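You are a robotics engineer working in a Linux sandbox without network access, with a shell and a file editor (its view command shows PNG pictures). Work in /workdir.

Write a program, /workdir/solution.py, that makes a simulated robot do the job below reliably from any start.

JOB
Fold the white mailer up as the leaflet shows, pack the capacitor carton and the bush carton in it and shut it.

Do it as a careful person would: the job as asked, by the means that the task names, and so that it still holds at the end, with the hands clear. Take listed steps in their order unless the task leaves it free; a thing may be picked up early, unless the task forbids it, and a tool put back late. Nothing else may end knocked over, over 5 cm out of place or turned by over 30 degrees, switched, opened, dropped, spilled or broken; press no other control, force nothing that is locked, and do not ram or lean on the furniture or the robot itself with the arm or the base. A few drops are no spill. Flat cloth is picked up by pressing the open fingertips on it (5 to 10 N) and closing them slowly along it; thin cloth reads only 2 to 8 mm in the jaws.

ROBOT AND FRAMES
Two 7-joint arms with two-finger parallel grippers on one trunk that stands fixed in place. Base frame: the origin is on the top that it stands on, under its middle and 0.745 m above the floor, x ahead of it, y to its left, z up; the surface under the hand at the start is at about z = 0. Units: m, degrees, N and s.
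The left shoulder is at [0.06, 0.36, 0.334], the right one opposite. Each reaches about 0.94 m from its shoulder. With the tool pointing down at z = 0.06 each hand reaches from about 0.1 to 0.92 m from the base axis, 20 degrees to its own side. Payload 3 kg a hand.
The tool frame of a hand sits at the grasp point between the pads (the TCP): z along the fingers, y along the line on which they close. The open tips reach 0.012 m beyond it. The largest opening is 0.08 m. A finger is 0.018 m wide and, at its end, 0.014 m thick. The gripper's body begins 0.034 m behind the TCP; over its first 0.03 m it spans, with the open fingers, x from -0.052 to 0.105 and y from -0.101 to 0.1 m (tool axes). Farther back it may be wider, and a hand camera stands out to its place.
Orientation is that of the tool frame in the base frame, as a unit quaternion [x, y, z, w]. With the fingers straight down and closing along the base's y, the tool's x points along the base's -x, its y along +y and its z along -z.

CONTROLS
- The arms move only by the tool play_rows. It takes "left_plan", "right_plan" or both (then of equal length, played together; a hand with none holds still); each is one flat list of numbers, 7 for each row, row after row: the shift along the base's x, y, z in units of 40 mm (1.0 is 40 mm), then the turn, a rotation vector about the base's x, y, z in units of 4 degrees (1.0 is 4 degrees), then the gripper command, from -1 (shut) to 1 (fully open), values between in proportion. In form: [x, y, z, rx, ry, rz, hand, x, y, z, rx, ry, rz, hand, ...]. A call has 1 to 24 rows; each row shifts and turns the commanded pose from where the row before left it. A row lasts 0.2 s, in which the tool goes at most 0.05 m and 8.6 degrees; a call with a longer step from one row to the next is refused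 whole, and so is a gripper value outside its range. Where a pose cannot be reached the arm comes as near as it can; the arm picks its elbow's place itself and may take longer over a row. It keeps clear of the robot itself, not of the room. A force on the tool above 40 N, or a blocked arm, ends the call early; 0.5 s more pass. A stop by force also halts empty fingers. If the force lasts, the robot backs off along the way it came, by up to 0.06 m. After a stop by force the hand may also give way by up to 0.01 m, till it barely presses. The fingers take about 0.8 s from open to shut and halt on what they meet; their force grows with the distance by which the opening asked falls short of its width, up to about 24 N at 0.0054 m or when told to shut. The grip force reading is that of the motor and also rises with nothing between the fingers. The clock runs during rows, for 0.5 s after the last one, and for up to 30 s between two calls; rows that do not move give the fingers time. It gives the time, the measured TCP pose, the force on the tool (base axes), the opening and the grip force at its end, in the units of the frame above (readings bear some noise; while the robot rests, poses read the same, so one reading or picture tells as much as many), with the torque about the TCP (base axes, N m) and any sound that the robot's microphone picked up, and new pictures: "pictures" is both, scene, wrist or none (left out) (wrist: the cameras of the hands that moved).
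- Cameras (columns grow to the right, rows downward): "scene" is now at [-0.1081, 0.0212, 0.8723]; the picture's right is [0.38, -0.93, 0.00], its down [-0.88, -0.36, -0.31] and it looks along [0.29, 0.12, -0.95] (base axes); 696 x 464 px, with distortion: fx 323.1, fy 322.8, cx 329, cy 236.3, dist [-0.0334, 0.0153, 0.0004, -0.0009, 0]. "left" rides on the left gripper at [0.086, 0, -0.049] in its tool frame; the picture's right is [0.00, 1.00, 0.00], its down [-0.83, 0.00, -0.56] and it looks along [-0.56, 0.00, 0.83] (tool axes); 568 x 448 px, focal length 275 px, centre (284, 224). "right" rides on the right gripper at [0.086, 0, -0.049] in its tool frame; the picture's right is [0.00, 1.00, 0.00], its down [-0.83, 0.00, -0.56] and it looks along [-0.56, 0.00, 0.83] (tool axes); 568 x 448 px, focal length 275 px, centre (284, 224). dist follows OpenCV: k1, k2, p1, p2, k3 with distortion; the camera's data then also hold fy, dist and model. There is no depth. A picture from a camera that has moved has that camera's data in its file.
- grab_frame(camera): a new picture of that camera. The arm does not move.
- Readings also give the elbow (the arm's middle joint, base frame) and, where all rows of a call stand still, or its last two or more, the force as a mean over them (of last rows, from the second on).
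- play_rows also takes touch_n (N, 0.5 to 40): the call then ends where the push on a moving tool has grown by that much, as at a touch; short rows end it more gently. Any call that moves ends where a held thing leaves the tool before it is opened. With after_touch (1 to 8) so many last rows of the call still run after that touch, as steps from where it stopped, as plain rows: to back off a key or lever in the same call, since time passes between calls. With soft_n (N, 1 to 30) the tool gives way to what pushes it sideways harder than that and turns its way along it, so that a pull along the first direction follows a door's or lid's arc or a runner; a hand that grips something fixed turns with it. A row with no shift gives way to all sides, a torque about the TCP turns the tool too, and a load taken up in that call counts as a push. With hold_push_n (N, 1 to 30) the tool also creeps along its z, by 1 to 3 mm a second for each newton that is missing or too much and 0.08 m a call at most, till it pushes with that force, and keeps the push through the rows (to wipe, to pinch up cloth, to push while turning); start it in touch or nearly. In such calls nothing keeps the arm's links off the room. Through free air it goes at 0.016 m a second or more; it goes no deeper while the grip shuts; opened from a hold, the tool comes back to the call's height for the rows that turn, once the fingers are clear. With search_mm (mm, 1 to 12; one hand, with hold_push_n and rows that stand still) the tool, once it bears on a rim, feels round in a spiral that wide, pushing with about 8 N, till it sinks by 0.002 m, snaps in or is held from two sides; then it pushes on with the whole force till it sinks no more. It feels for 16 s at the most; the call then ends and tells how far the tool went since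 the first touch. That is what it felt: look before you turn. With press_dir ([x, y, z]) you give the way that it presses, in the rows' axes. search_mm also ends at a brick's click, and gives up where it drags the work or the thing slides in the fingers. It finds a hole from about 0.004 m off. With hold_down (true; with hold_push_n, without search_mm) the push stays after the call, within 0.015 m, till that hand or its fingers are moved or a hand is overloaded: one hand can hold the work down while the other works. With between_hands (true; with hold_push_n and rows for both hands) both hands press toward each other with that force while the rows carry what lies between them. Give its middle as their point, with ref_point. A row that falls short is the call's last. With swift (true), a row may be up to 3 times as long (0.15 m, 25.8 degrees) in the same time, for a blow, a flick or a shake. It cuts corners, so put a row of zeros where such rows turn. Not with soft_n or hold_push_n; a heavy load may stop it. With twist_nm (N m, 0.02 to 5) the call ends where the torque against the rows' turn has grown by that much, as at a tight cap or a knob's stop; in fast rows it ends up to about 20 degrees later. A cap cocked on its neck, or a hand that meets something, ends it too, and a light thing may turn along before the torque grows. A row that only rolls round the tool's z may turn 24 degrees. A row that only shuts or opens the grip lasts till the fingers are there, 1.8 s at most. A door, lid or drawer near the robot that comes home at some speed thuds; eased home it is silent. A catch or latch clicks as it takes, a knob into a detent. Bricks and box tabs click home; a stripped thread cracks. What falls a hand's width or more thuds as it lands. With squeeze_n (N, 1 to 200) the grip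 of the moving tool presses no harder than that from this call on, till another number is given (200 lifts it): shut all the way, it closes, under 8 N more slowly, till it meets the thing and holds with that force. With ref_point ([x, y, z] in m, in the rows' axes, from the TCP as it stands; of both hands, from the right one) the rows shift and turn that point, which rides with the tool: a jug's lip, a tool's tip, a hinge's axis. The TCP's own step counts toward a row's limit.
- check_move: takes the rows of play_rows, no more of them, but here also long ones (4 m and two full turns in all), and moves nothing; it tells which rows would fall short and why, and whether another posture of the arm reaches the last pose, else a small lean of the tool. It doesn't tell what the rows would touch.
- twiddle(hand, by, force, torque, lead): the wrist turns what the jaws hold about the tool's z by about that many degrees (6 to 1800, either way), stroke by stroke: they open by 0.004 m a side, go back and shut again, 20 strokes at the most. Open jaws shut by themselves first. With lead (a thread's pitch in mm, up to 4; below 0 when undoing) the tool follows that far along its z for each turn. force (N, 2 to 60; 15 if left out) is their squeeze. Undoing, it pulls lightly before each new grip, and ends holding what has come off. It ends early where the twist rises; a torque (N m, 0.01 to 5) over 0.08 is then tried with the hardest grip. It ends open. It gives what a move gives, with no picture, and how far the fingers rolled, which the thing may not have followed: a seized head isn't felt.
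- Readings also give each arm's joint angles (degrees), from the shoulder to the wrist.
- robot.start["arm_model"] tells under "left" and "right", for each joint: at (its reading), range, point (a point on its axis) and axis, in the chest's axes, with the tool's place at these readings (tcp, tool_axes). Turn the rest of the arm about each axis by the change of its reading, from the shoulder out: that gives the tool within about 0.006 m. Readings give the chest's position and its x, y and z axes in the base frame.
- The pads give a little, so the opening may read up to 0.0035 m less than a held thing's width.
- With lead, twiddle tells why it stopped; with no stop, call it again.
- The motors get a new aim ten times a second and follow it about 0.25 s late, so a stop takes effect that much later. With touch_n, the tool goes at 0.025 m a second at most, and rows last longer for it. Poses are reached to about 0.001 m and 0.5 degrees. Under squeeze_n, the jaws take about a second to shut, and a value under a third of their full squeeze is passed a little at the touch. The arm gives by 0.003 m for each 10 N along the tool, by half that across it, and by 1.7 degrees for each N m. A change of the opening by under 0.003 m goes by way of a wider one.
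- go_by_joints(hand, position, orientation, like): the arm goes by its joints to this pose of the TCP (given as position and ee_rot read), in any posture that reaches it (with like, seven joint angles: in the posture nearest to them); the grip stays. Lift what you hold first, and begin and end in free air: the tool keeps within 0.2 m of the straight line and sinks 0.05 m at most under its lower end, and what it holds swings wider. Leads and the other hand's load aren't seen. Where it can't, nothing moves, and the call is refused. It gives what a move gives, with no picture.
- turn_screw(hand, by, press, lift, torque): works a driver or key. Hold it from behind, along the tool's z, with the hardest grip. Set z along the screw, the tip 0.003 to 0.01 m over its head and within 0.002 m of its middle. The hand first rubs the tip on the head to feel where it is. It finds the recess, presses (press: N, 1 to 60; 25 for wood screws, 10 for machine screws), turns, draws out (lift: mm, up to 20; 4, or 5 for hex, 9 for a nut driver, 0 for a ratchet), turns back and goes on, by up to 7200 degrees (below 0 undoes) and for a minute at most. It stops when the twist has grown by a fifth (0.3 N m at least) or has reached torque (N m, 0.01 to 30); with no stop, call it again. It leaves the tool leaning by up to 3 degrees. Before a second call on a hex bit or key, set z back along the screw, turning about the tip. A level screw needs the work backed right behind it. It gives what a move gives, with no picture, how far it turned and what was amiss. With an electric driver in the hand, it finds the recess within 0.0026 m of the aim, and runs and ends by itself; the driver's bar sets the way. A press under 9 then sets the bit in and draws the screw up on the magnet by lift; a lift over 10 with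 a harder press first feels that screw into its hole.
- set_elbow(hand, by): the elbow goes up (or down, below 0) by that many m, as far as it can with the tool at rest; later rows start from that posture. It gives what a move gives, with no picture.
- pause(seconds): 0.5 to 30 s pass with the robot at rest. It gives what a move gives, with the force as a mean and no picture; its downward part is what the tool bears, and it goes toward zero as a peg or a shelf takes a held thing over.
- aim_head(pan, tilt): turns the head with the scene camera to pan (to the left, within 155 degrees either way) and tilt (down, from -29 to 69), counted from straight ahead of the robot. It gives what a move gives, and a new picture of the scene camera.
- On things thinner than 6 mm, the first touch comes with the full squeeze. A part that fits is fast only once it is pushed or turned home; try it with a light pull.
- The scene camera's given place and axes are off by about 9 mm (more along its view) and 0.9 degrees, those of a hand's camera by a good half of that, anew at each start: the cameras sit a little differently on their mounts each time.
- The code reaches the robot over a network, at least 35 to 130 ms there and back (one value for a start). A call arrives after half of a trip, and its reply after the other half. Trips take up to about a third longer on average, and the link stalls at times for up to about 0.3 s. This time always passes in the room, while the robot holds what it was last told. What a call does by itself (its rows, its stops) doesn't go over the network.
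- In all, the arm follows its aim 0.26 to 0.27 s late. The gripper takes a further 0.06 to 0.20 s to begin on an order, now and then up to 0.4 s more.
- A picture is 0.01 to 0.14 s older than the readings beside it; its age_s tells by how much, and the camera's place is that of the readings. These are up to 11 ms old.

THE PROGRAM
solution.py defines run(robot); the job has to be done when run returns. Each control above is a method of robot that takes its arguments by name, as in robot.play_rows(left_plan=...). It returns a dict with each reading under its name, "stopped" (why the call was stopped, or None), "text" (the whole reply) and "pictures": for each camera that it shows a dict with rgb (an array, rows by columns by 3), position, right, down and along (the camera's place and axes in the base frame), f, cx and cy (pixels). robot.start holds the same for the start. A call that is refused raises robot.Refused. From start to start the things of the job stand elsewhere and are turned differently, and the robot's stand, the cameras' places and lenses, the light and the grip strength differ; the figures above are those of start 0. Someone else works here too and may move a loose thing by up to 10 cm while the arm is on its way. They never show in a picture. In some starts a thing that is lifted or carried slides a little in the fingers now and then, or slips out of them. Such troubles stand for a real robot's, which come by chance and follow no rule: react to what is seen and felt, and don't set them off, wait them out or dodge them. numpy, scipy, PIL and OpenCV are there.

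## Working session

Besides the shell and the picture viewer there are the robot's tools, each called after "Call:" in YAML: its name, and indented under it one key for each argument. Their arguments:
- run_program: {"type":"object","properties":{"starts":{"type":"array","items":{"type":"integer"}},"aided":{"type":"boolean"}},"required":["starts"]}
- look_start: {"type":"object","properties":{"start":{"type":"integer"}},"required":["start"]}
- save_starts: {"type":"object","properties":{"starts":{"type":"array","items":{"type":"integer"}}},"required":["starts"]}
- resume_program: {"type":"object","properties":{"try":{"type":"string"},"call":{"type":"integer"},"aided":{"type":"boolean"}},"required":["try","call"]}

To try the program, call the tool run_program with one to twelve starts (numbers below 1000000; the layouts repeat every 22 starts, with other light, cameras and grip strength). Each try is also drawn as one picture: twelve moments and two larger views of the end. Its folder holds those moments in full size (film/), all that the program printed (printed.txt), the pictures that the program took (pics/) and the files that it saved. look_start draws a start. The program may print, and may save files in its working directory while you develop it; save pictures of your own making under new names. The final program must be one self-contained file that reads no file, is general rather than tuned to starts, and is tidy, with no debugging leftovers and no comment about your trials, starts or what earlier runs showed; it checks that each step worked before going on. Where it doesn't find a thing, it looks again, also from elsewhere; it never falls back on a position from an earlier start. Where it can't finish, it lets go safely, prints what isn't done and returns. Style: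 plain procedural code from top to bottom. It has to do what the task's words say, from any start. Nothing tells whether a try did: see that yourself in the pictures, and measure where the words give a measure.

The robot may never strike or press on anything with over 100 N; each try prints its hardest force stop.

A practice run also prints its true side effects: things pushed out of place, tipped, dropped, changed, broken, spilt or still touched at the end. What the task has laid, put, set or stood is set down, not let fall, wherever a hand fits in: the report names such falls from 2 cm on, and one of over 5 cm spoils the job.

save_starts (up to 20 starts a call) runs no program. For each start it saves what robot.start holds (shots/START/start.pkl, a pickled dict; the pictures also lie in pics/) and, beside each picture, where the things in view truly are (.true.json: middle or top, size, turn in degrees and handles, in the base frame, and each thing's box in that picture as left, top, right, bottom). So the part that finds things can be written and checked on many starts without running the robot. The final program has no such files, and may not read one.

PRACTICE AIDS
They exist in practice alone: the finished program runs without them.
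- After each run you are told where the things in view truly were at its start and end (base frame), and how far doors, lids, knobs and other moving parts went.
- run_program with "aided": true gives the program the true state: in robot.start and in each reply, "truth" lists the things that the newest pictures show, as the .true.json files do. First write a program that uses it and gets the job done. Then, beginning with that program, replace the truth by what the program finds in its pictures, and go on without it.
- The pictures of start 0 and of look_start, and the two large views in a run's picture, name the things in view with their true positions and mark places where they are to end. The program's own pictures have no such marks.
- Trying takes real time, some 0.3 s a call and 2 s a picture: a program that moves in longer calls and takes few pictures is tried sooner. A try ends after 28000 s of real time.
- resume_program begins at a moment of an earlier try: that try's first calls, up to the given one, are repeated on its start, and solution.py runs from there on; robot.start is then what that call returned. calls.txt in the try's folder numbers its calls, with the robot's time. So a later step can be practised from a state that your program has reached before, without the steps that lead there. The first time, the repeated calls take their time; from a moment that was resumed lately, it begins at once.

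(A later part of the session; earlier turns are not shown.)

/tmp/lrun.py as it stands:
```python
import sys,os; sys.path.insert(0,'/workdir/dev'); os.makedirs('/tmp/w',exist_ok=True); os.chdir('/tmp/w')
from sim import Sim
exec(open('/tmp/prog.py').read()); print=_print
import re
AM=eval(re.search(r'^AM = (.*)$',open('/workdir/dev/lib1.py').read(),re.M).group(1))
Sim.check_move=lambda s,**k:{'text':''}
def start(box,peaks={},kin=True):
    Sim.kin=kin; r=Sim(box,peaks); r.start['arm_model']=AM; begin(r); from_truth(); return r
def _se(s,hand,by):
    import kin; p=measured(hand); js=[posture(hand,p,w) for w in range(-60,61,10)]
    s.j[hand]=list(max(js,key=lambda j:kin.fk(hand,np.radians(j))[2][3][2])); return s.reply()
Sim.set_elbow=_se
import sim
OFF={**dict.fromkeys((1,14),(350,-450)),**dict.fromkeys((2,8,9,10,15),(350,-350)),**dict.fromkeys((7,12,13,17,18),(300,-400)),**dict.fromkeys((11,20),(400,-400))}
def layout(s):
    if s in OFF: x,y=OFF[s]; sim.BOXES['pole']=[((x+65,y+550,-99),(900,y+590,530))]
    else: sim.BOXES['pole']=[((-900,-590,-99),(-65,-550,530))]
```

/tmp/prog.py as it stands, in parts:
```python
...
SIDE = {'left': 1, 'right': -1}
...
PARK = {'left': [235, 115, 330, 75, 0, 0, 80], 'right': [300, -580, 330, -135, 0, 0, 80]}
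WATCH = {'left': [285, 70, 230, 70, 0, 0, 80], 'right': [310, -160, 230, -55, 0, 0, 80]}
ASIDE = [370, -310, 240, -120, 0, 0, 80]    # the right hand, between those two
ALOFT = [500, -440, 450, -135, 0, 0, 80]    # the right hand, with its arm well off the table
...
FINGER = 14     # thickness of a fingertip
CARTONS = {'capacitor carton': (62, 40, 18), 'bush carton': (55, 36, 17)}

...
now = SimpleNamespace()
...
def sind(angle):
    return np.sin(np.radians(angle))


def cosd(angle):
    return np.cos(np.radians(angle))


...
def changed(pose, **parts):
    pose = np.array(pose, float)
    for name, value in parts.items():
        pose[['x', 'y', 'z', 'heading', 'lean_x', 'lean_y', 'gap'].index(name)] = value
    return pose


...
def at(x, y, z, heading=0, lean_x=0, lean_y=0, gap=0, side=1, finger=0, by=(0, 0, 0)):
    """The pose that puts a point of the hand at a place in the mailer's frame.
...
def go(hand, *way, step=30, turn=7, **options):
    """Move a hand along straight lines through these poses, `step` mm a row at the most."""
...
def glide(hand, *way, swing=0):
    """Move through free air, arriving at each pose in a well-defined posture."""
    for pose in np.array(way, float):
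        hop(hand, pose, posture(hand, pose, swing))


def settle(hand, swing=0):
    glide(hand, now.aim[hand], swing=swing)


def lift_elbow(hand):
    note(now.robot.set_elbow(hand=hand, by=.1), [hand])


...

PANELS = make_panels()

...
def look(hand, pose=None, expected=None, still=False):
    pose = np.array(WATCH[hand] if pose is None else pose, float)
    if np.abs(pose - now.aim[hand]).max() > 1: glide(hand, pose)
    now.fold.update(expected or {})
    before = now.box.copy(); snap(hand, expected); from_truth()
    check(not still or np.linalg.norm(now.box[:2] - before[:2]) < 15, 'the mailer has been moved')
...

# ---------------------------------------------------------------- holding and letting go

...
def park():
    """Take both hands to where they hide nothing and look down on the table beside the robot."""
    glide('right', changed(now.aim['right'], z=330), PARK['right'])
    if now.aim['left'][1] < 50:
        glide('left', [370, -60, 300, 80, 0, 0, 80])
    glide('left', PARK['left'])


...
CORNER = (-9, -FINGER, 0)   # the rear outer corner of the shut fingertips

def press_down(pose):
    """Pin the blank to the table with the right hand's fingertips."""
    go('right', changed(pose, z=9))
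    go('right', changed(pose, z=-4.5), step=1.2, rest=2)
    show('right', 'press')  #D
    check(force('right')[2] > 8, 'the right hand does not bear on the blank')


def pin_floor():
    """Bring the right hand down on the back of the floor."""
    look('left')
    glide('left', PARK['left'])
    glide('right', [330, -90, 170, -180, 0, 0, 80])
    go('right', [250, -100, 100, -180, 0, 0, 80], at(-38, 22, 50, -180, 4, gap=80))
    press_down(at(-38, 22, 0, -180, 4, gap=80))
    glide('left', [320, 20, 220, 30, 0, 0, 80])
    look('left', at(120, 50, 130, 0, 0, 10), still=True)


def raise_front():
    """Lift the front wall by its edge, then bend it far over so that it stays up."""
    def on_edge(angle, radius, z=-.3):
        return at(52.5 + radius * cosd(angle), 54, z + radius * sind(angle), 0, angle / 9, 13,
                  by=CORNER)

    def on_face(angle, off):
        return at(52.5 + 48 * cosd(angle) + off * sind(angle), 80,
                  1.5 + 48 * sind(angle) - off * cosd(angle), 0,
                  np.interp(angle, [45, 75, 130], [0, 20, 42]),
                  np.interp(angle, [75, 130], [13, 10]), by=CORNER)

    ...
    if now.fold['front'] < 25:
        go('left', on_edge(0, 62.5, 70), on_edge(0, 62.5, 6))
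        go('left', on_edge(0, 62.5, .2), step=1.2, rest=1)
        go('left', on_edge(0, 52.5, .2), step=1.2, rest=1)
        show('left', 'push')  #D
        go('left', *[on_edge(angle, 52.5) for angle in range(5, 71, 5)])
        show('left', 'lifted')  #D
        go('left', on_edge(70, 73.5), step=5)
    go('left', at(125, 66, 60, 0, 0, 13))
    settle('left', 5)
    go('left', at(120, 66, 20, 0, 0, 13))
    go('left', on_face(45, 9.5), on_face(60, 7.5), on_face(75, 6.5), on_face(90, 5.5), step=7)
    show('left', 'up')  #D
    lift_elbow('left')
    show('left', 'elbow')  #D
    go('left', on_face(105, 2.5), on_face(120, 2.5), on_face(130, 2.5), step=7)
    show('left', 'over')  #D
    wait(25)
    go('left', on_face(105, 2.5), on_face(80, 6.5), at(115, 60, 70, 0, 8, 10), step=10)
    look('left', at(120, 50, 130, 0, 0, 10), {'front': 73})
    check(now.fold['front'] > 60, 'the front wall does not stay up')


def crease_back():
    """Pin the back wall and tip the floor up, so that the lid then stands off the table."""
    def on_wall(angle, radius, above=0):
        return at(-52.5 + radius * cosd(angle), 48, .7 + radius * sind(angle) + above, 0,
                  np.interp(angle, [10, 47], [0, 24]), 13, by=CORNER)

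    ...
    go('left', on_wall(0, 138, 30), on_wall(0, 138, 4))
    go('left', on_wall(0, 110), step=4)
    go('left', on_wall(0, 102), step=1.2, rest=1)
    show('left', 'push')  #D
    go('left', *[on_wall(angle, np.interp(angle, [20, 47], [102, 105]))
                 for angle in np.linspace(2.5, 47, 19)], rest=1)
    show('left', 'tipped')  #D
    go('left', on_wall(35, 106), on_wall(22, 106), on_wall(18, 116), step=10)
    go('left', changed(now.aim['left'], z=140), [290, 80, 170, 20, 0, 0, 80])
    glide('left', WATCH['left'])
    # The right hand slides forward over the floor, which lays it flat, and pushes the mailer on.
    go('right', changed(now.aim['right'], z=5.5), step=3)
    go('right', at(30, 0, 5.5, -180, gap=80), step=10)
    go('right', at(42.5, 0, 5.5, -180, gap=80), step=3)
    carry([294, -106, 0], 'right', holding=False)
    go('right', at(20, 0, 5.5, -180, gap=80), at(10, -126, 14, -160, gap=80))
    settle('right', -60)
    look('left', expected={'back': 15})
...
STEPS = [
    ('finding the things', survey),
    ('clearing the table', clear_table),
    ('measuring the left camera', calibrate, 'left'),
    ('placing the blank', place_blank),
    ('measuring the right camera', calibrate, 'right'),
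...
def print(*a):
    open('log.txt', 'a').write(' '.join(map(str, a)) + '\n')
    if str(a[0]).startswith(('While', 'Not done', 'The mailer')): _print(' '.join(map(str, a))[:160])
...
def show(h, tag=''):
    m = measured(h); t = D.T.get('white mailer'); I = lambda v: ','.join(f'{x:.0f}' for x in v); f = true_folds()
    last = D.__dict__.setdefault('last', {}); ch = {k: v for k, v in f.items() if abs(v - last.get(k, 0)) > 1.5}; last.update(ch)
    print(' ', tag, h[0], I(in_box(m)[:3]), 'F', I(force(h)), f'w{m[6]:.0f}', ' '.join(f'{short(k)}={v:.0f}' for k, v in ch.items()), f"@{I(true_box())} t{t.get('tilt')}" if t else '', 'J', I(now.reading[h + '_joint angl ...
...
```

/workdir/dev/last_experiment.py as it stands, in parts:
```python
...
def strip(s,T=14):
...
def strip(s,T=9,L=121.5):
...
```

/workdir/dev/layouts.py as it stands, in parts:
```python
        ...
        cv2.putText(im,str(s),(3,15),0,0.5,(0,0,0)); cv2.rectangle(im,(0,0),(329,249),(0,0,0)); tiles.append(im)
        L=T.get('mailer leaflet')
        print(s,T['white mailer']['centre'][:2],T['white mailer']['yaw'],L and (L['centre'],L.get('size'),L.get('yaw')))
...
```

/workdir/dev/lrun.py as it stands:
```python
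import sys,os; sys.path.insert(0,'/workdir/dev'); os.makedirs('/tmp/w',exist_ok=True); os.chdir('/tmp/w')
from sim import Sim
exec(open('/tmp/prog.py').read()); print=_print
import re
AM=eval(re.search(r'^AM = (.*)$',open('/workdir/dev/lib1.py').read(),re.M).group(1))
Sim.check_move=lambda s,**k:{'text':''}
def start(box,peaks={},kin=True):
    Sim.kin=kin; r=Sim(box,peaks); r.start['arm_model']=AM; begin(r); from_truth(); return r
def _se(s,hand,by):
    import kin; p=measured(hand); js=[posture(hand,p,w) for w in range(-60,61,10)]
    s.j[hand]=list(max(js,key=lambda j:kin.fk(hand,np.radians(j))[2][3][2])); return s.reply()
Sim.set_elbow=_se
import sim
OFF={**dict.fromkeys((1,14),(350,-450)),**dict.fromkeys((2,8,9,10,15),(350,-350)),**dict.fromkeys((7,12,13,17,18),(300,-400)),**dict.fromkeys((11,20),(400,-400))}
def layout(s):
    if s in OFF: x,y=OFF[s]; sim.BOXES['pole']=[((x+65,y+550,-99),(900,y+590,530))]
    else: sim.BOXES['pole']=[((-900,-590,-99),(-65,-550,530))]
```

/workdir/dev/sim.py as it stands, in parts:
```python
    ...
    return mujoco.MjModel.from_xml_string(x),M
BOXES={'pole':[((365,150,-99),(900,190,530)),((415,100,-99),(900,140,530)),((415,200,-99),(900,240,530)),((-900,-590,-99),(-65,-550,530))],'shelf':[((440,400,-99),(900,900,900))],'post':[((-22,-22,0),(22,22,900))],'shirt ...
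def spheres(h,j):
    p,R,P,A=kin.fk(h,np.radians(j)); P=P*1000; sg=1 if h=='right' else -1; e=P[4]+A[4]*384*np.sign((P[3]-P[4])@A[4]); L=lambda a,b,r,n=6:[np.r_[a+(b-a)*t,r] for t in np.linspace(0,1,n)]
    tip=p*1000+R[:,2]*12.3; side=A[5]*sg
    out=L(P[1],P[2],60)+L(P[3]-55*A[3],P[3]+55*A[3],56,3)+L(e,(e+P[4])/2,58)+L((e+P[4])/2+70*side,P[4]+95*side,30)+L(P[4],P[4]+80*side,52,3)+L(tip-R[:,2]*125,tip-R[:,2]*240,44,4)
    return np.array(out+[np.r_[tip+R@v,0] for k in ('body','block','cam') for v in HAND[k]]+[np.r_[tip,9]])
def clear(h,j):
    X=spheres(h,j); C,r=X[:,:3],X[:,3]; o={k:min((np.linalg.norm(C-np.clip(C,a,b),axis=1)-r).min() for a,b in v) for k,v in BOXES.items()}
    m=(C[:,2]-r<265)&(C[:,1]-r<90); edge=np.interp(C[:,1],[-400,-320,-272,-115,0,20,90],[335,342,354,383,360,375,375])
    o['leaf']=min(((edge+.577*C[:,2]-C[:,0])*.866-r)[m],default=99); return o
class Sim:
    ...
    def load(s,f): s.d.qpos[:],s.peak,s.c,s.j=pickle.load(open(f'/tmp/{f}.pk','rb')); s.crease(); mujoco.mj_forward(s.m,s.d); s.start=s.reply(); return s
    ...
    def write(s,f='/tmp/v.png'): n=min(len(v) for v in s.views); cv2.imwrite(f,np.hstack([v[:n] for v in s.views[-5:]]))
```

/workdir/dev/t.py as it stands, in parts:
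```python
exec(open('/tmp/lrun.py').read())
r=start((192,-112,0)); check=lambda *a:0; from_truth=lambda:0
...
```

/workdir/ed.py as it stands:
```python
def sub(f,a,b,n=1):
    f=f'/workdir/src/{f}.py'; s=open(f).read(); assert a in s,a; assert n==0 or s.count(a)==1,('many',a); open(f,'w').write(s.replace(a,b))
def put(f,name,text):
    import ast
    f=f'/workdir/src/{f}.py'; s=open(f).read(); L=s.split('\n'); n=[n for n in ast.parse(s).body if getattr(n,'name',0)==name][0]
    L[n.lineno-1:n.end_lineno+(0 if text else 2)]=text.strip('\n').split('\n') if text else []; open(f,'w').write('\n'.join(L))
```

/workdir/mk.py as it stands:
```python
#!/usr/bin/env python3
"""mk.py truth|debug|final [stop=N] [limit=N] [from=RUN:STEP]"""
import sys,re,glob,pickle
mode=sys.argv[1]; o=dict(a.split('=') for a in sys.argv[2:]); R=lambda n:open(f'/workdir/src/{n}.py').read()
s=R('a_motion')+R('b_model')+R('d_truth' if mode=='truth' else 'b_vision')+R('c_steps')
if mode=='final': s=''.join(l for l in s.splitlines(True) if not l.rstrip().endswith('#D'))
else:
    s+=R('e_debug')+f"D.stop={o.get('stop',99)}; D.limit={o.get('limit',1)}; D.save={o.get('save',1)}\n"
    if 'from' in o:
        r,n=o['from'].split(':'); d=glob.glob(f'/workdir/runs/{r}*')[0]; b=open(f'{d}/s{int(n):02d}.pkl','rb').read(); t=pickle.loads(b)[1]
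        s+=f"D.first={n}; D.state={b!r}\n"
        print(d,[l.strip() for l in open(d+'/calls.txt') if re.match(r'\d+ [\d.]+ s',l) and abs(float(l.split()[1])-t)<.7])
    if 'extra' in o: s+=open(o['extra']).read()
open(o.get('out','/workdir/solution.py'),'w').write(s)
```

View /tmp/v.png

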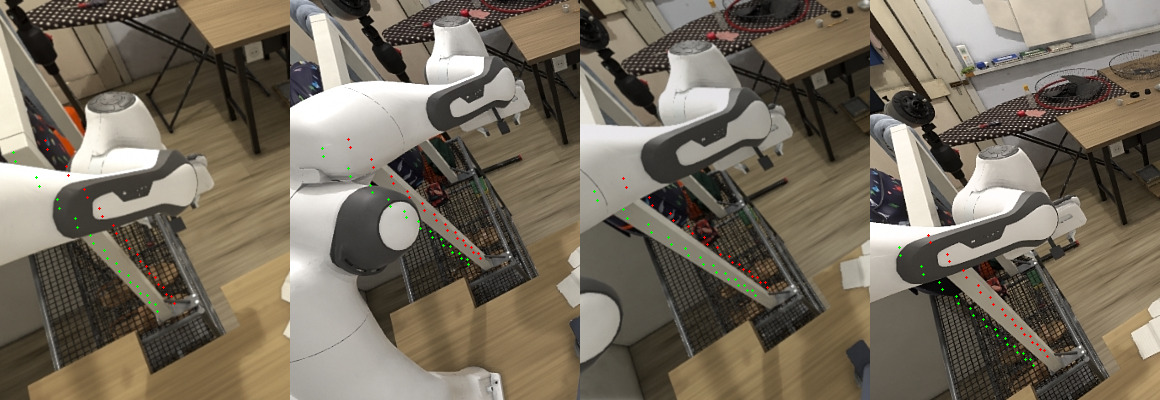

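```bash
cd /workdir; python3 - <<'E'
f='/workdir/dev/sim.py'; s=open(f).read()
s=s.replace("((365,150,-99),(900,190,530)),((415,100,-99),(900,140,530)),((415,200,-99),(900,240,530)),((-900,-590,-99),(-65,-550,530))","((365,138,-99),(900,178,530)),((415,88,-99),(900,128,530)),((415,188,-99),(900,228,530)),((-900,-578,-99),(-65,-538,530))")
open(f,'w').write(s)
E
sed -i 's/y+550/y+538/; s/y+590/y+578/; s/-590/-578/; s/-550/-538/' /tmp/lrun.py
cat > /tmp/k.py <<'E'
exec(open('/tmp/lrun.py').read())
import kin,linecache
def setup(box=(192,-112,0)):
    global r,check,from_truth,spot_carton
    r=start(box); check=lambda *a:0; from_truth=lambda:0; spot_carton=lambda *a:True; now.box=np.array(box,float)
    now.cartons={'capacitor carton':SimpleNamespace(place=np.array([175,195,-40.]),size=(62,40,18)),'bush carton':SimpleNamespace(place=np.array([290,-610,20.]),size=(55,36,17))}
    park(); glide('right',ALOFT); W.clear()
SRC=open('/tmp/prog.py').read().split('\n'); L0=[i for i,l in enumerate(SRC) if 'PANELS = make' in l][0]; LC=[i for i,l in enumerate(SRC) if 'holding and letting go' in l][0]-2; W={}
def gaps(s):
    f=sys._getframe()
    while f and not(f.f_code.co_filename=='<string>' and f.f_lineno>L0 and f.f_code.co_name not in('look','press_down')): f=f.f_back
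    if not f: return
    w=W.setdefault((f.f_code.co_name,f.f_lineno),{})
    G={t:[s.m.geom(f'{t}.{k}').id for k in ('body','block','cam','wrist','bulge','fin+','fin-')] for t in 'LR'}
    d,a,b=min((sim.mujoco.mj_geomDistance(s.m,s.d,a,b,.04,None) or 1,a,b) for a in G['L'] for b in G['R']); o={'gap:'+s.m.geom(a).name[2:5]+'/'+s.m.geom(b).name[2:5]:d*1000}
    for h in SIDE:
        t=h[0].upper(); o.update({t+k:v for k,v in sim.clear(h,s.j[h]).items()}); o[t+'j4']=(174-s.j[h][3])*10; o[t+'table']=sim.spheres(h,s.j[h])[28:-1,2].min()+10
    for k,v in o.items():
        if v<min(w.get(k,99),LIM.get(k[1:],15)): w[k]=v
    w['J']={h:np.round(s.j[h]).astype(int).tolist() for h in SIDE}
LIM={'leaf':0,'post':5,'shirt':1,'j4':5}
Sim.gaps=gaps; show=lambda *a:0
def report():
    last=None
    for (n,l),w in W.items():
        t=' '.join(f'{k}={v:.0f}' for k,v in w.items() if k!='J')
        if t and t!=last: print('  ',n,l-LC,SRC[l-1].strip()[:38],'|',t,w['J']['left'][:5] if 'pole' in t or 'bul' in t else '')
        last=t
    W.clear()
def worst():
    o={}
    for w in W.values():
        for k,v in w.items():
            if k!='J': o[k]=min(o.get(k,99),round(v))
    W.clear(); return o
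if len(sys.argv)>2:
    setup()
    for n,(t,f,*a) in list(enumerate(STEPS))[2:int(sys.argv[2])]:
        f(*a)
        if n>=int(sys.argv[1]): print(n,t); report()
        W.clear()
E
python3 - <<'E'
from ed import *
sub('a_motion',"'left': [285, 70, 230, 70, 0, 0, 80]","'left': [265, 60, 230, 75, 0, 0, 80]")
sub('c_steps',"    glide('left', [320, 20, 220, 30, 0, 0, 80])\n","    glide('left', [315, -10, 220, 70, 0, 0, 80])\n")
sub('c_steps',"at(120, 50, 130, 0, 0, 10)","at(135, 45, 120, 0, 8, 12, 80)",0)
sub('c_steps',"54, z + radius * sind(angle), 0, angle / 9, 13,","50, z + radius * sind(angle), 0, angle / 9, P.ly,")
sub('c_steps',"""1.5 + 48 * sind(angle) - off * cosd(angle), 0,
                  np.interp(angle, [45, 75, 130], [0, 20, 42]),
                  np.interp(angle, [75, 130], [13, 10]), by=CORNER)""","""1.5 + 48 * sind(angle) - off * cosd(angle), np.interp(angle, [45, 130], P.hd),
                  np.interp(angle, [45, 75, 130], P.lx), P.fy, by=CORNER)""")
sub('c_steps',"""    go('left', at(125, 66, 60, 0, 0, 13))
    settle('left', 5)
    go('left', at(120, 66, 20, 0, 0, 13))
""","""    outside = partial(at, 111, 80, heading=P.hd[0], lean_x=P.lx[0]-5, lean_y=P.fy, by=CORNER)
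    go('left', outside(60))
    settle('left', P.sw)
    go('left', outside(24))
""")
sub('c_steps',"""    show('left', 'up')  #D
    lift_elbow('left')
    show('left', 'elbow')  #D
""","")
E
./mk.py truth out=/tmp/prog.py; cat > /tmp/q.py <<'E'
exec(open('/tmp/k.py').read())
LIM['pole']=30; LIM['ap:bul/wri']=30
P=SimpleNamespace(ly=13,hd=[45,15],lx=[22,32,42],fy=5,sw=30)
for P.ly,P.hd,P.lx,P.fy,P.sw in ((18,[45,15],[22,32,42],5,30),(22,[55,15],[26,33,42],8,40),(20,[60,15],[22,32,42],12,30)):
    setup(); glide('right',ASIDE); raise_front(); print(P); report()
E
python3 /tmp/q.py
```

```text
namespace(ly=18, hd=[45, 15], lx=[22, 32, 42], fy=5, sw=30)
   pin_floor 177 press_down(at(-38, 22, 0, -180, 4, gap | Rpost=5 
   pin_floor 178 glide('left', [315, -10, 220, 70, 0, 0 | Rpost=5 Lpole=19 [55, -8, 0, 144, 0]
   pin_floor 179 look('left', at(135, 45, 120, 0, 8, 12 | Rpost=5 Lpole=27 [26, 13, 30, 140, 18]
   raise_front 197 go('left', on_edge(0, 62.5, 70), on_ed | gap:bul/wri=-15 Rpost=5 Lleaf=-22 Lpole=30 [34, 32, 24, 142, 14]
   raise_front 198 go('left', on_edge(0, 62.5, .2), step= | gap:bul/wri=-15 Lpole=27 Lleaf=-25 Rpost=5 [35, 33, 23, 142, 14]
   raise_front 199 go('left', on_edge(0, 52.5, .2), step= | gap:bul/wri=-16 Lpole=27 Lleaf=-24 Rpost=5 [36, 33, 24, 142, 15]
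   raise_front 201 go('left', *[on_edge(angle, 52.5) for  | gap:bul/wri=-16 Lleaf=-15 Rpost=5 [22, 25, 39, 146, 17]
   raise_front 203 go('left', on_edge(70, 73.5), step=5) | gap:bul/wri=-7 Rpost=5 [18, 22, 42, 146, 18]
   raise_front 205 go('left', outside(60)) | gap:bul/wri=6 Rpost=5 Lleaf=-11 Lpole=28 [31, 22, 21, 137, 17]
   raise_front 206 settle('left', P.sw) | Lpole=27 Lleaf=-5 Rpost=5 gap:bul/wri=30 [53, 20, 0, 136, 31]
   raise_front 207 go('left', outside(24)) | gap:bul/wri=16 Lpole=28 Lleaf=-22 Rpost=5 [52, 26, 2, 134, 33]
   raise_front 208 go('left', on_face(45, 9.5), on_face(6 | gap:bul/wri=17 Lleaf=-19 Rpost=5 [45, 25, 8, 132, 38]
   raise_front 209 go('left', on_face(105, 2.5), on_face( | Lleaf=-7 Rpost=5 Ltable=7 
   raise_front 211 wait(25) | Ltable=7 Rpost=5 
   raise_front 212 go('left', on_face(105, 2.5), on_face( | Ltable=13 Rpost=5 Lleaf=-17 gap:bul/wri=8 [49, 17, 9, 142, 29]
   raise_front 213 look('left', at(135, 45, 120, 0, 8, 12 | gap:bul/wri=8 Rpost=5 [26, 13, 30, 140, 18]
namespace(ly=22, hd=[55, 15], lx=[26, 33, 42], fy=8, sw=40)
   pin_floor 177 press_down(at(-38, 22, 0, -180, 4, gap | Rpost=5 
   pin_floor 178 glide('left', [315, -10, 220, 70, 0, 0 | Rpost=5 Lpole=19 [55, -8, 0, 144, 0]
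   pin_floor 179 look('left', at(135, 45, 120, 0, 8, 12 | Rpost=5 Lpole=27 [26, 13, 30, 140, 18]
   raise_front 197 go('left', on_edge(0, 62.5, 70), on_ed | gap:bul/wri=-21 Rpost=5 Lleaf=-24 Lpole=7 [26, 35, 33, 142, 24]
   raise_front 198 go('left', on_edge(0, 62.5, .2), step= | gap:bul/wri=-22 Lpole=2 Lleaf=-26 Rpost=5 [26, 36, 33, 142, 24]
   raise_front 199 go('left', on_edge(0, 52.5, .2), step= | gap:bul/wri=-24 Lpole=2 Lleaf=-25 Rpost=5 [26, 36, 33, 143, 24]
   raise_front 201 go('left', *[on_edge(angle, 52.5) for  | gap:bul/wri=-23 Lpole=8 Lleaf=-17 Rpost=5 [15, 28, 46, 147, 26]
   raise_front 203 go('left', on_edge(70, 73.5), step=5) | gap:bul/wri=-7 Rpost=5 [13, 25, 48, 147, 26]
   raise_front 205 go('left', outside(60)) | gap:bul/wri=8 Rpost=5 Lleaf=-11 Lpole=18 [29, 22, 22, 136, 25]
   raise_front 206 settle('left', P.sw) | Lpole=24 Lleaf=-13 Rpost=5 [53, 21, -1, 135, 38]
   raise_front 207 go('left', outside(24)) | Lleaf=-29 Rpost=5 
   raise_front 208 go('left', on_face(45, 9.5), on_face(6 | Lleaf=-26 Rpost=5 
   raise_front 209 go('left', on_face(105, 2.5), on_face( | Lleaf=-4 Rpost=5 Ltable=7 
   raise_front 211 wait(25) | Ltable=7 Rpost=5 
   raise_front 212 go('left', on_face(105, 2.5), on_face( | Ltable=12 Rpost=5 Lleaf=-17 gap:bul/wri=7 [52, 17, 6, 142, 31]
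   raise_front 213 look('left', at(135, 45, 120, 0, 8, 12 | gap:bul/wri=7 Rpost=5 [26, 13, 30, 140, 18]
namespace(ly=20, hd=[60, 15], lx=[22, 32, 42], fy=12, sw=30)
   pin_floor 177 press_down(at(-38, 22, 0, -180, 4, gap | Rpost=5 
   pin_floor 178 glide('left', [315, -10, 220, 70, 0, 0 | Rpost=5 Lpole=19 [55, -8, 0, 144, 0]
   pin_floor 179 look('left', at(135, 45, 120, 0, 8, 12 | Rpost=5 Lpole=27 [26, 13, 30, 140, 18]
   raise_front 197 go('left', on_edge(0, 62.5, 70), on_ed | gap:bul/wri=-18 Rpost=5 Lleaf=-23 Lpole=19 [30, 33, 28, 142, 19]
   raise_front 198 go('left', on_edge(0, 62.5, .2), step= | gap:bul/wri=-18 Lpole=16 Lleaf=-26 Rpost=5 [30, 35, 28, 142, 19]
   raise_front 199 go('left', on_edge(0, 52.5, .2), step= | gap:bul/wri=-20 Lpole=17 Lleaf=-25 Rpost=5 [31, 34, 28, 143, 20]
   raise_front 201 go('left', *[on_edge(angle, 52.5) for  | gap:bul/wri=-19 Lpole=21 Lleaf=-16 Rpost=5 [19, 27, 42, 147, 21]
   raise_front 203 go('left', on_edge(70, 73.5), step=5) | gap:bul/wri=-7 Rpost=5 [16, 23, 45, 147, 22]
   raise_front 205 go('left', outside(60)) | gap:bul/wri=7 Rpost=5 Lleaf=-9 Lpole=23 [27, 21, 25, 140, 29]
   raise_front 206 settle('left', P.sw) | Lpole=22 Lleaf=-10 Rpost=5 [45, 19, 8, 139, 40]
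   raise_front 207 go('left', outside(24)) | Lpole=23 Lleaf=-27 Rpost=5 gap:bul/wri=29 [44, 25, 10, 137, 43]
   raise_front 208 go('left', on_face(45, 9.5), on_face(6 | Lpole=25 Lleaf=-24 Rpost=5 [37, 25, 16, 135, 43]
   raise_front 209 go('left', on_face(105, 2.5), on_face( | Lpole=24 Rpost=5 Lleaf=-1 Ltable=7 [33, 28, 21, 135, 45]
   raise_front 211 wait(25) | Lpole=24 Ltable=7 Rpost=5 [33, 28, 21, 135, 45]
   raise_front 212 go('left', on_face(105, 2.5), on_face( | Lpole=27 Ltable=12 Rpost=5 Lleaf=-15 gap:bul/wri=9 [44, 17, 14, 142, 26]
   raise_front 213 look('left', at(135, 45, 120, 0, 8, 12 | gap:bul/wri=9 Rpost=5 [26, 13, 30, 140, 18]
```

```bash
cd /workdir; python3 - <<'E'
import glob,pickle
print([ (pickle.load(open(f,'rb'))['truth']['mailer leaflet']['centre'][0],'mailer leaflet' in pickle.load(open(f,'rb'))['seen']) for f in sorted(glob.glob('/workdir/runs/114_start0/v*.pkl'))[-4:]])
from ed import *
sub('c_steps',"    glide('left', [315, -10, 220, 70, 0, 0, 80])\n    look('left', at(135, 45, 120, 0, 8, 12, 80), still=True)\n","""    glide('left', WATCH['left'], [310, -10, 190, 70, 0, 0, 80])
    look_from_front(still=True)


def look_from_front(expected=None, still=False):
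    \"\"\"Look with the left hand, its wrist turned away from the right one.\"\"\"
    glide('left', at(135, 50, 110, 0, 0, 8, 80), swing=P.s0)
    look('left', now.aim['left'], expected, still)
""")
sub('c_steps',"look('left', at(135, 45, 120, 0, 8, 12, 80), still=True)","look_from_front(still=True)")
sub('c_steps',"look('left', at(135, 45, 120, 0, 8, 12, 80), {'front': 73})","look_from_front({'front': 73})")
sub('c_steps',"at(115, 60, 70, 0, 8, 10), step=10)","outside(70), step=10)")
sub('c_steps',"radius * cosd(angle), 48, .7","radius * cosd(angle), 60, .7")
sub('c_steps',"[0, 24]), 13, by=CORNER","[0, 24]), P.cy, by=CORNER")
sub('c_steps',"go('left', changed(now.aim['left'], z=140), [290, 80, 170, 20, 0, 0, 80])\n    glide('left', WATCH['left'])","go('left', changed(now.aim['left'], z=80), at(95, 110, 130, 35))\n    glide('left', WATCH['left'])")
E
./mk.py truth out=/tmp/prog.py; cat > /tmp/q.py <<'E'
exec(open('/tmp/k.py').read())
LIM['pole']=22; LIM['ap:bul/wri']=22; LIM['post']=0
P=SimpleNamespace(hd=[55,25],lx=[22,32,42],fy=6,sw=25)
for P.ly,P.s0,P.cy in ((13,-20,8),(8,-25,5),(10,-35,8)):
    setup(); glide('right',ASIDE); raise_front(); crease_back(); print(P); report()
E
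python3 /tmp/q.py
```

```text
[(0.495, True), (0.495, False), (0.495, False), (0.495, False)]
namespace(hd=[55, 25], lx=[22, 32, 42], fy=6, sw=25, ly=13, s0=-20, cy=8)
   look_from_front 184 glide('left', at(135, 50, 110, 0, 0, 8 | Lleaf=-4 
   raise_front 203 go('left', on_edge(0, 62.5, 70), on_ed | gap:bul/wri=16 Lleaf=-20 [38, 31, 16, 140, -14]
   raise_front 204 go('left', on_edge(0, 62.5, .2), step= | gap:bul/wri=19 Lleaf=-23 [39, 32, 15, 140, -14]
   raise_front 205 go('left', on_edge(0, 52.5, .2), step= | gap:bul/wri=19 Lleaf=-22 [40, 31, 15, 141, -13]
   raise_front 207 go('left', *[on_edge(angle, 52.5) for  | gap:bul/wri=9 Lleaf=-13 [20, 26, 37, 144, -7]
   raise_front 209 go('left', on_edge(70, 73.5), step=5) | gap:bul/wri=10 [16, 23, 41, 144, -5]
   raise_front 211 go('left', outside(60)) | gap:bul/wri=16 Lleaf=-5 Lpole=10 [19, 23, 31, 138, 10]
   raise_front 212 settle('left', P.sw) | Lpole=17 Lleaf=-7 [49, 20, 4, 137, 30]
   raise_front 213 go('left', outside(24)) | Lleaf=-22 gap:bul/wri=18 [48, 26, 5, 135, 33]
   raise_front 214 go('left', on_face(45, 9.5), on_face(6 | gap:bul/wri=20 Lleaf=-18 [41, 25, 12, 133, 37]
   raise_front 215 go('left', on_face(105, 2.5), on_face( | Ltable=6 
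   raise_front 218 go('left', on_face(105, 2.5), on_face( | Ltable=12 
   crease_back 236 go('left', on_wall(0, 102), step=1.2,  | gap:blo/blo=14 
   crease_back 238 go('left', *[on_wall(angle, np.interp( | gap:blo/blo=12 gap:bul/wri=15 Lpole=18 [3, 28, 56, 143, 3]
   crease_back 241 go('left', on_wall(35, 106), on_wall(2 | gap:bul/wri=15 [30, 24, 28, 145, -14]
   crease_back 242 go('left', changed(now.aim['left'], z= | gap:bul/wri=21 [22, 1, 35, 151, -1]
   crease_back 243 glide('left', WATCH['left']) | Lpole=20 [56, -25, 0, 159, 0]
   crease_back 250 settle('right', -60) | Rj4=1 
namespace(hd=[55, 25], lx=[22, 32, 42], fy=6, sw=25, ly=8, s0=-25, cy=5)
   look_from_front 184 glide('left', at(135, 50, 110, 0, 0, 8 | Lleaf=-4 
   raise_front 203 go('left', on_edge(0, 62.5, 70), on_ed | gap:bul/wri=15 Lleaf=-18 [38, 31, 16, 137, -24]
   raise_front 204 go('left', on_edge(0, 62.5, .2), step= | gap:bul/wri=22 Lleaf=-21 [39, 32, 15, 137, -24]
   raise_front 205 go('left', on_edge(0, 52.5, .2), step= | Lleaf=-20 
   raise_front 207 go('left', *[on_edge(angle, 52.5) for  | gap:bul/wri=5 Lleaf=-11 [22, 26, 35, 141, -13]
   raise_front 209 go('left', on_edge(70, 73.5), step=5) | gap:bul/wri=6 [18, 23, 39, 141, -10]
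   raise_front 211 go('left', outside(60)) | gap:bul/wri=14 Lleaf=-4 Lpole=7 [18, 24, 33, 138, 9]
   raise_front 212 settle('left', P.sw) | Lpole=11 Lleaf=-5 [49, 20, 4, 137, 30]
   raise_front 213 go('left', outside(24)) | Lleaf=-22 gap:bul/wri=18 [48, 26, 5, 135, 33]
   raise_front 214 go('left', on_face(45, 9.5), on_face(6 | gap:bul/wri=20 Lleaf=-18 [41, 25, 12, 133, 37]
   raise_front 215 go('left', on_face(105, 2.5), on_face( | Ltable=6 
   raise_front 218 go('left', on_face(105, 2.5), on_face( | Ltable=12 
   crease_back 236 go('left', on_wall(0, 102), step=1.2,  | gap:blo/blo=14 
   crease_back 238 go('left', *[on_wall(angle, np.interp( | gap:blo/blo=12 gap:bul/wri=11 Lpole=21 [5, 28, 54, 141, 1]
   crease_back 241 go('left', on_wall(35, 106), on_wall(2 | gap:bul/wri=12 [30, 25, 29, 143, -18]
   crease_back 242 go('left', changed(now.aim['left'], z= | gap:bul/wri=19 [22, 1, 36, 151, -1]
   crease_back 243 glide('left', WATCH['left']) | Lpole=20 [56, -25, 0, 159, 0]
   crease_back 250 settle('right', -60) | Rj4=1 
namespace(hd=[55, 25], lx=[22, 32, 42], fy=6, sw=25, ly=10, s0=-35, cy=8)
   look_from_front 184 glide('left', at(135, 50, 110, 0, 0, 8 | Lleaf=-4 
   raise_front 203 go('left', on_edge(0, 62.5, 70), on_ed | Lpole=15 Lleaf=-19 [34, 31, 18, 137, -30]
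   raise_front 204 go('left', on_edge(0, 62.5, .2), step= | Lpole=14 Lleaf=-22 [35, 32, 17, 137, -30]
   raise_front 205 go('left', on_edge(0, 52.5, .2), step= | Lpole=14 Lleaf=-21 [37, 32, 16, 138, -30]
   raise_front 207 go('left', *[on_edge(angle, 52.5) for  | Lpole=14 Lleaf=-12 gap:bul/wri=19 [17, 27, 39, 142, -20]
   raise_front 209 go('left', on_edge(70, 73.5), step=5) | gap:bul/wri=20 Lpole=21 [12, 25, 44, 142, -17]
   raise_front 211 go('left', outside(60)) | Lpole=-3 Lleaf=-4 [12, 25, 38, 138, 3]
   raise_front 212 settle('left', P.sw) | Lpole=2 Lleaf=-5 [49, 20, 4, 137, 30]
   raise_front 213 go('left', outside(24)) | Lleaf=-22 gap:bul/wri=18 [48, 26, 5, 135, 33]
   raise_front 214 go('left', on_face(45, 9.5), on_face(6 | gap:bul/wri=20 Lleaf=-18 [41, 25, 12, 133, 37]
   raise_front 215 go('left', on_face(105, 2.5), on_face( | Ltable=6 
   raise_front 218 go('left', on_face(105, 2.5), on_face( | Ltable=12 
   crease_back 236 go('left', on_wall(0, 102), step=1.2,  | gap:blo/blo=14 
   crease_back 238 go('left', *[on_wall(angle, np.interp( | gap:blo/blo=12 Lpole=-2 [-3, 33, 60, 143, -8]
   crease_back 241 go('left', on_wall(35, 106), on_wall(2 | Lpole=3 [24, 26, 32, 144, -25]
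   crease_back 243 glide('left', WATCH['left']) | Lpole=20 [56, -25, 0, 159, 0]
   crease_back 250 settle('right', -60) | Rj4=1 
```

```bash
cd /workdir; python3 - <<'E'
from ed import *
sub('c_steps',"""heading=P.hd[0], lean_x=P.lx[0]-5, lean_y=P.fy, by=CORNER)
    go('left', outside(60))
    settle('left', P.sw)
""","""heading=55, lean_x=17, lean_y=6, by=CORNER)
    glide('left', outside(60), swing=25)
""")
for a,b in (('P.hd','[55, 20]'),('P.lx','[22, 32, 41]'),('P.fy','6'),('P.ly','13'),('P.s0','-24'),('P.cy','7')): sub('c_steps',a,b)
sub('c_steps',"off * cosd(angle), np.interp(angle, [45, 130], [55, 20]),\n","off * cosd(angle),\n                  np.interp(angle, [45, 130], [55, 20]),\n")
sub('c_steps',"z=-4.5), step","z=-5.5), step")
E
./mk.py truth out=/tmp/prog.py; sed -i "s/LIM={'leaf':0,'post':5,'shirt':1,'j4':5}/LIM={'leaf':-10,'post':2,'shirt':1,'j4':3,'ap:bod\/blo':8,'ap:blo\/bod':8}/" /tmp/k.py; python3 /tmp/k.py 2 20 | cut -c1-150
```

```text
2 measuring the left camera
3 placing the blank
4 measuring the right camera
5 raising the front wall
   raise_front 204 go('left', on_edge(0, 62.5, 70), on_ed | Lleaf=-20 
   raise_front 205 go('left', on_edge(0, 62.5, .2), step= | Lleaf=-23 
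   raise_front 206 go('left', on_edge(0, 52.5, .2), step= | Lleaf=-22 
   raise_front 208 go('left', *[on_edge(angle, 52.5) for  | Lleaf=-13 gap:bul/wri=15 [19, 26, 38, 144, -11]
   raise_front 212 glide('left', outside(60), swing=25) | gap:bul/wri=11 [49, 20, 4, 137, 30]
   raise_front 213 go('left', outside(24)) | Lleaf=-22 
   raise_front 214 go('left', on_face(45, 9.5), on_face(6 | Lleaf=-18 
   raise_front 215 go('left', on_face(105, 2.5), on_face( | Ltable=8 
   raise_front 218 go('left', on_face(105, 2.5), on_face( | Ltable=14 
6 creasing the back wall
   crease_back 236 go('left', on_wall(0, 102), step=1.2,  | gap:blo/blo=14 
   crease_back 238 go('left', *[on_wall(angle, np.interp( | gap:blo/blo=12 
   crease_back 250 settle('right', -60) | Rj4=1 
7 raising the back wall
   raise_back 296 go('left', raised(wing_grip(105), 55), | Lpole=-8 [61, 21, -16, 134, 54]
   raise_back 299 wait(25) | Lpole=-4 [61, 21, -16, 134, 54]
   raise_back 300 go('left', wing_grip(120), wing_grip(1 | Lpole=-8 [80, -3, -5, 162, 68]
8 folding the left ears
   fold_ears 323 glide(hand, back(74, 117, 80, 15, -4,  | Lpole=0 [61, 14, -12, 162, -1]
   fold_ears 331 glide(hand, pad(-50, 150, 75, 60, 10,  | Lpole=0 [4, 29, 43, 165, -17]
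   fold_ears 333 go(hand, pad(-66, 121, 27, 60, 12, 20, | Lpole=4 [0, 31, 45, 153, -41]
   fold_ears 336 go(hand, pad(-17, 100, 27, 5, 12, 10,  | Lpole=7 [-30, 25, 73, 160, -28]
   fold_ears 346 glide(hand, at(30, 150, 150, 20, gap=3 | Lpole=5 [53, -13, 0, 163, 0]
   fold_ears 348 look(hand, expected=dict.fromkeys(ears | Lpole=0 [56, -25, 0, 159, 0]
9 raising the left wall
   raise_side 364 glide(hand, edge(190, 110), edge(200,  | Lpole=5 [15, 11, 28, 166, -27]
   raise_side 365 go(hand, edge(220, 15), edge(220, 6)) | Lshirt=0 
   raise_side 378 go(hand, *[gripped(angle, max(6 - .6 * | gap:bod/wri=11 
   raise_side 384 look(hand, expected={('outer', side):  | Lpole=5 [56, -25, 0, 159, 0]
10 rolling the left wall in
   roll_side 396 glide(hand, push(175, 130, 4, 30, -6), | Lpole=0 [-5, -3, 55, 166, -5]
   roll_side 397 go(hand, push(150, 80, 8, 23, -5), pus | Lpole=14 [0, 3, 59, 159, -9]
   roll_side 405 go(holder, changed(now.aim[holder], le | gap:bod/bod=9 
   roll_side 409 go(hand, *[push(77 - gap, 22, gap) for | gap:bod/wri=11 
   roll_side 420 glide(hand, at(30, 110, 150, 20, gap=3 | Lpole=0 [54, -15, 0, 165, 0]
11 folding the right ears
   hold 39 glide(hand, grip(50, 130) + np.r_[spin | Lpole=12 [-1, 13, 49, 157, -14]
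   hold 44 carry(station, hand) | Lpole=4 [19, 16, 22, 165, -26]
   fold_ears 320 go(HAND[-side], changed(now.aim[HAND[- | Lpole=4 Lshirt=0 [20, 16, 21, 164, -27]
   fold_ears 328 go(hand, *[back(18, y, z, gap=80) for  | Lpole=4 Lshirt=0 Rj4=2 [20, 16, 21, 164, -27]
   fold_ears 331 glide(hand, pad(-50, 150, 75, 60, 10,  | Lpole=4 Lshirt=0 Rj4=0 [20, 16, 21, 164, -27]
   fold_ears 333 go(hand, pad(-66, 121, 27, 60, 12, 20, | Lpole=4 Lshirt=0 [20, 16, 21, 164, -27]
12 raising the right wall
   hold 44 carry(station, hand) | Lpole=4 Lshirt=0 [20, 16, 21, 164, -27]
   raise_side 378 go(hand, *[gripped(angle, max(6 - .6 * | Lpole=4 Lshirt=0 gap:wri/bod=11 [20, 16, 21, 164, -27]
   raise_side 381 go(hand, gripped(70, -6), gripped(60,  | Lpole=4 Lshirt=0 [20, 16, 21, 164, -27]
13 rolling the right wall in
   hold 44 carry(station, hand) | Lpole=4 Lshirt=0 [20, 16, 21, 164, -27]
14 packing the capacitor carton
   pack 557 glide('right', ASIDE) | Lpole=4 Lshirt=0 [20, 16, 21, 164, -27]
   let_go 52 set_gap(HAND[-side], 36) | Lpole=-2 Lshirt=0 [17, 31, 39, 131, -34]
   let_go 53 go(HAND[-side], front_grip(side, high, | Lpole=1 [15, 28, 43, 131, -30]
   let_go 54 glide(HAND[-side], at(90, -60, 150, -7 | Lpole=0 [56, -25, 0, 159, 0]
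   hold 39 glide(hand, grip(50, 130) + np.r_[spin | Lpole=7 [2, 7, 48, 160, 0]
   hold 44 carry(station, hand) | Lpole=-2 [17, 31, 39, 131, -34]
   approach 444 glide('left', [430, 260, 330, 90, 0, 0 | Lpole=-44 [15, -30, 0, 147, 0]
   approach 446 glide('right', [350, 110, 230, -50, 0, | Lpole=-12 Rpole=-12 [15, -30, 0, 147, 0]
   approach 447 glide('right', [max(place[0] + 25, 200 | Lpole=-12 Rpole=0 [15, -30, 0, 147, 0]
   pick_up 487 go('right', carton_grip(before, headin | Lpole=-12 [15, -30, 0, 147, 0]
   pick_up 493 go('right', carton_grip(place, heading | Lpole=-12 Rshirt=0 [15, -30, 0, 147, 0]
   pick_up 497 go('right', carton_grip(place, heading | Lpole=-12 [15, -30, 0, 147, 0]
   pack 566 glide('right', at(-120, 195, 120), at( | Lpole=-12 Rpole=-19 [15, -30, 0, 147, 0]
   lower 553 hop('right', pose, posture_with_roll(' | Lpole=-12 [15, -30, 0, 147, 0]
15 packing the bush carton
   pack 560 look('right') | Lpole=-12 [15, -30, 0, 147, 0]
   pack 569 glide('right', [375, -450, 90, -110, 0 | Lpole=-12 Rleaf=-55 [15, -30, 0, 147, 0]
   lower 553 hop('right', pose, posture_with_roll(' | Lpole=-12 [15, -30, 0, 147, 0]
16 folding the right wing
   fold_wing 592 glide('right', ASIDE) | Lpole=-12 [15, -30, 0, 147, 0]
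   hold 38 look(hand) | Lpole=-44 [56, -25, 0, 159, 0]
   hold 44 carry(station, hand) | Lpole=10 [50, 11, 2, 157, 15]
   fold_wing 594 look(hand) | Lpole=12 [50, 11, 2, 157, 15]
   fold_wing 597 go(hand, outer(-52, 116, 118, 88, 16,  | Lpole=12 gap:blo/bod=7 [50, 11, 2, 157, 15]
   fold_wing 600 go(hand, outer(-22, 108, 118, 55, 26,  | Lpole=12 gap:blo/bod=7 gap:wri/bod=11 [50, 11, 2, 157, 15]
   fold_wing 602 go(hand, inner(-46, 140, 112, 0, 32, 8 | Lpole=12 [50, 11, 2, 157, 15]
   fold_wing 603 go(hand, inner(-44, 118, 112, 0, 33, 8 | Lpole=12 gap:bod/bod=14 [50, 11, 2, 157, 15]
   fold_wing 607 wait(3) | Lpole=12 [50, 11, 2, 157, 15]
   fold_wing 608 go(hand, inner(-38, 56, 112, -5, 33, 1 | gap:bod/bod=15 Lpole=12 [50, 11, 2, 157, 15]
   fold_wing 610 look(hand, expected={('wing', side): 9 | Lpole=12 [50, 11, 2, 157, 15]
17 folding the left wing
   let_go 54 glide(HAND[-side], at(90, -60, 150, -7 | Lpole=2 [56, -25, 0, 159, 0]
   fold_wing 597 go(hand, outer(-52, 116, 118, 88, 16,  | gap:bod/blo=7 
   fold_wing 600 go(hand, outer(-22, 108, 118, 55, 26,  | gap:bod/blo=7 gap:bod/wri=11 Lpole=-11 [96, -6, -51, 156, 30]
   fold_wing 602 go(hand, inner(-46, 140, 112, 0, 32, 8 | Lpole=-3 [100, -7, -49, 162, 37]
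   fold_wing 603 go(hand, inner(-44, 118, 112, 0, 33, 8 | gap:bod/bod=11 
   fold_wing 608 go(hand, inner(-38, 56, 112, -5, 33, 1 | gap:bod/bod=15 Lpole=4 [85, -16, -38, 162, -4]
   fold_wing 610 look(hand, expected={('wing', side): 9 | Lpole=0 [56, -25, 0, 159, 0]
18 folding the tuck flap
   fold_tuck 631 go('left', gripped(0, -68, 80), step=1 | gap:blo/bul=14 [73, -20, -3, 167, 6]
   fold_tuck 638 go('left', gripped(0, -55, 80, 70)) | gap:blo/bul=12 [74, -28, -7, 164, 1]
19 shutting the lid
   hold 44 carry(station, hand) | gap:blo/wri=7 
   let_go 53 go(HAND[-side], front_grip(side, high, | gap:blo/wri=6 
   let_go 54 glide(HAND[-side], at(90, -60, 150, -7 | gap:blo/wri=9 
   shut 669 go('right', rear(-64, 176, 15), on_lid | Rpost=1 
```

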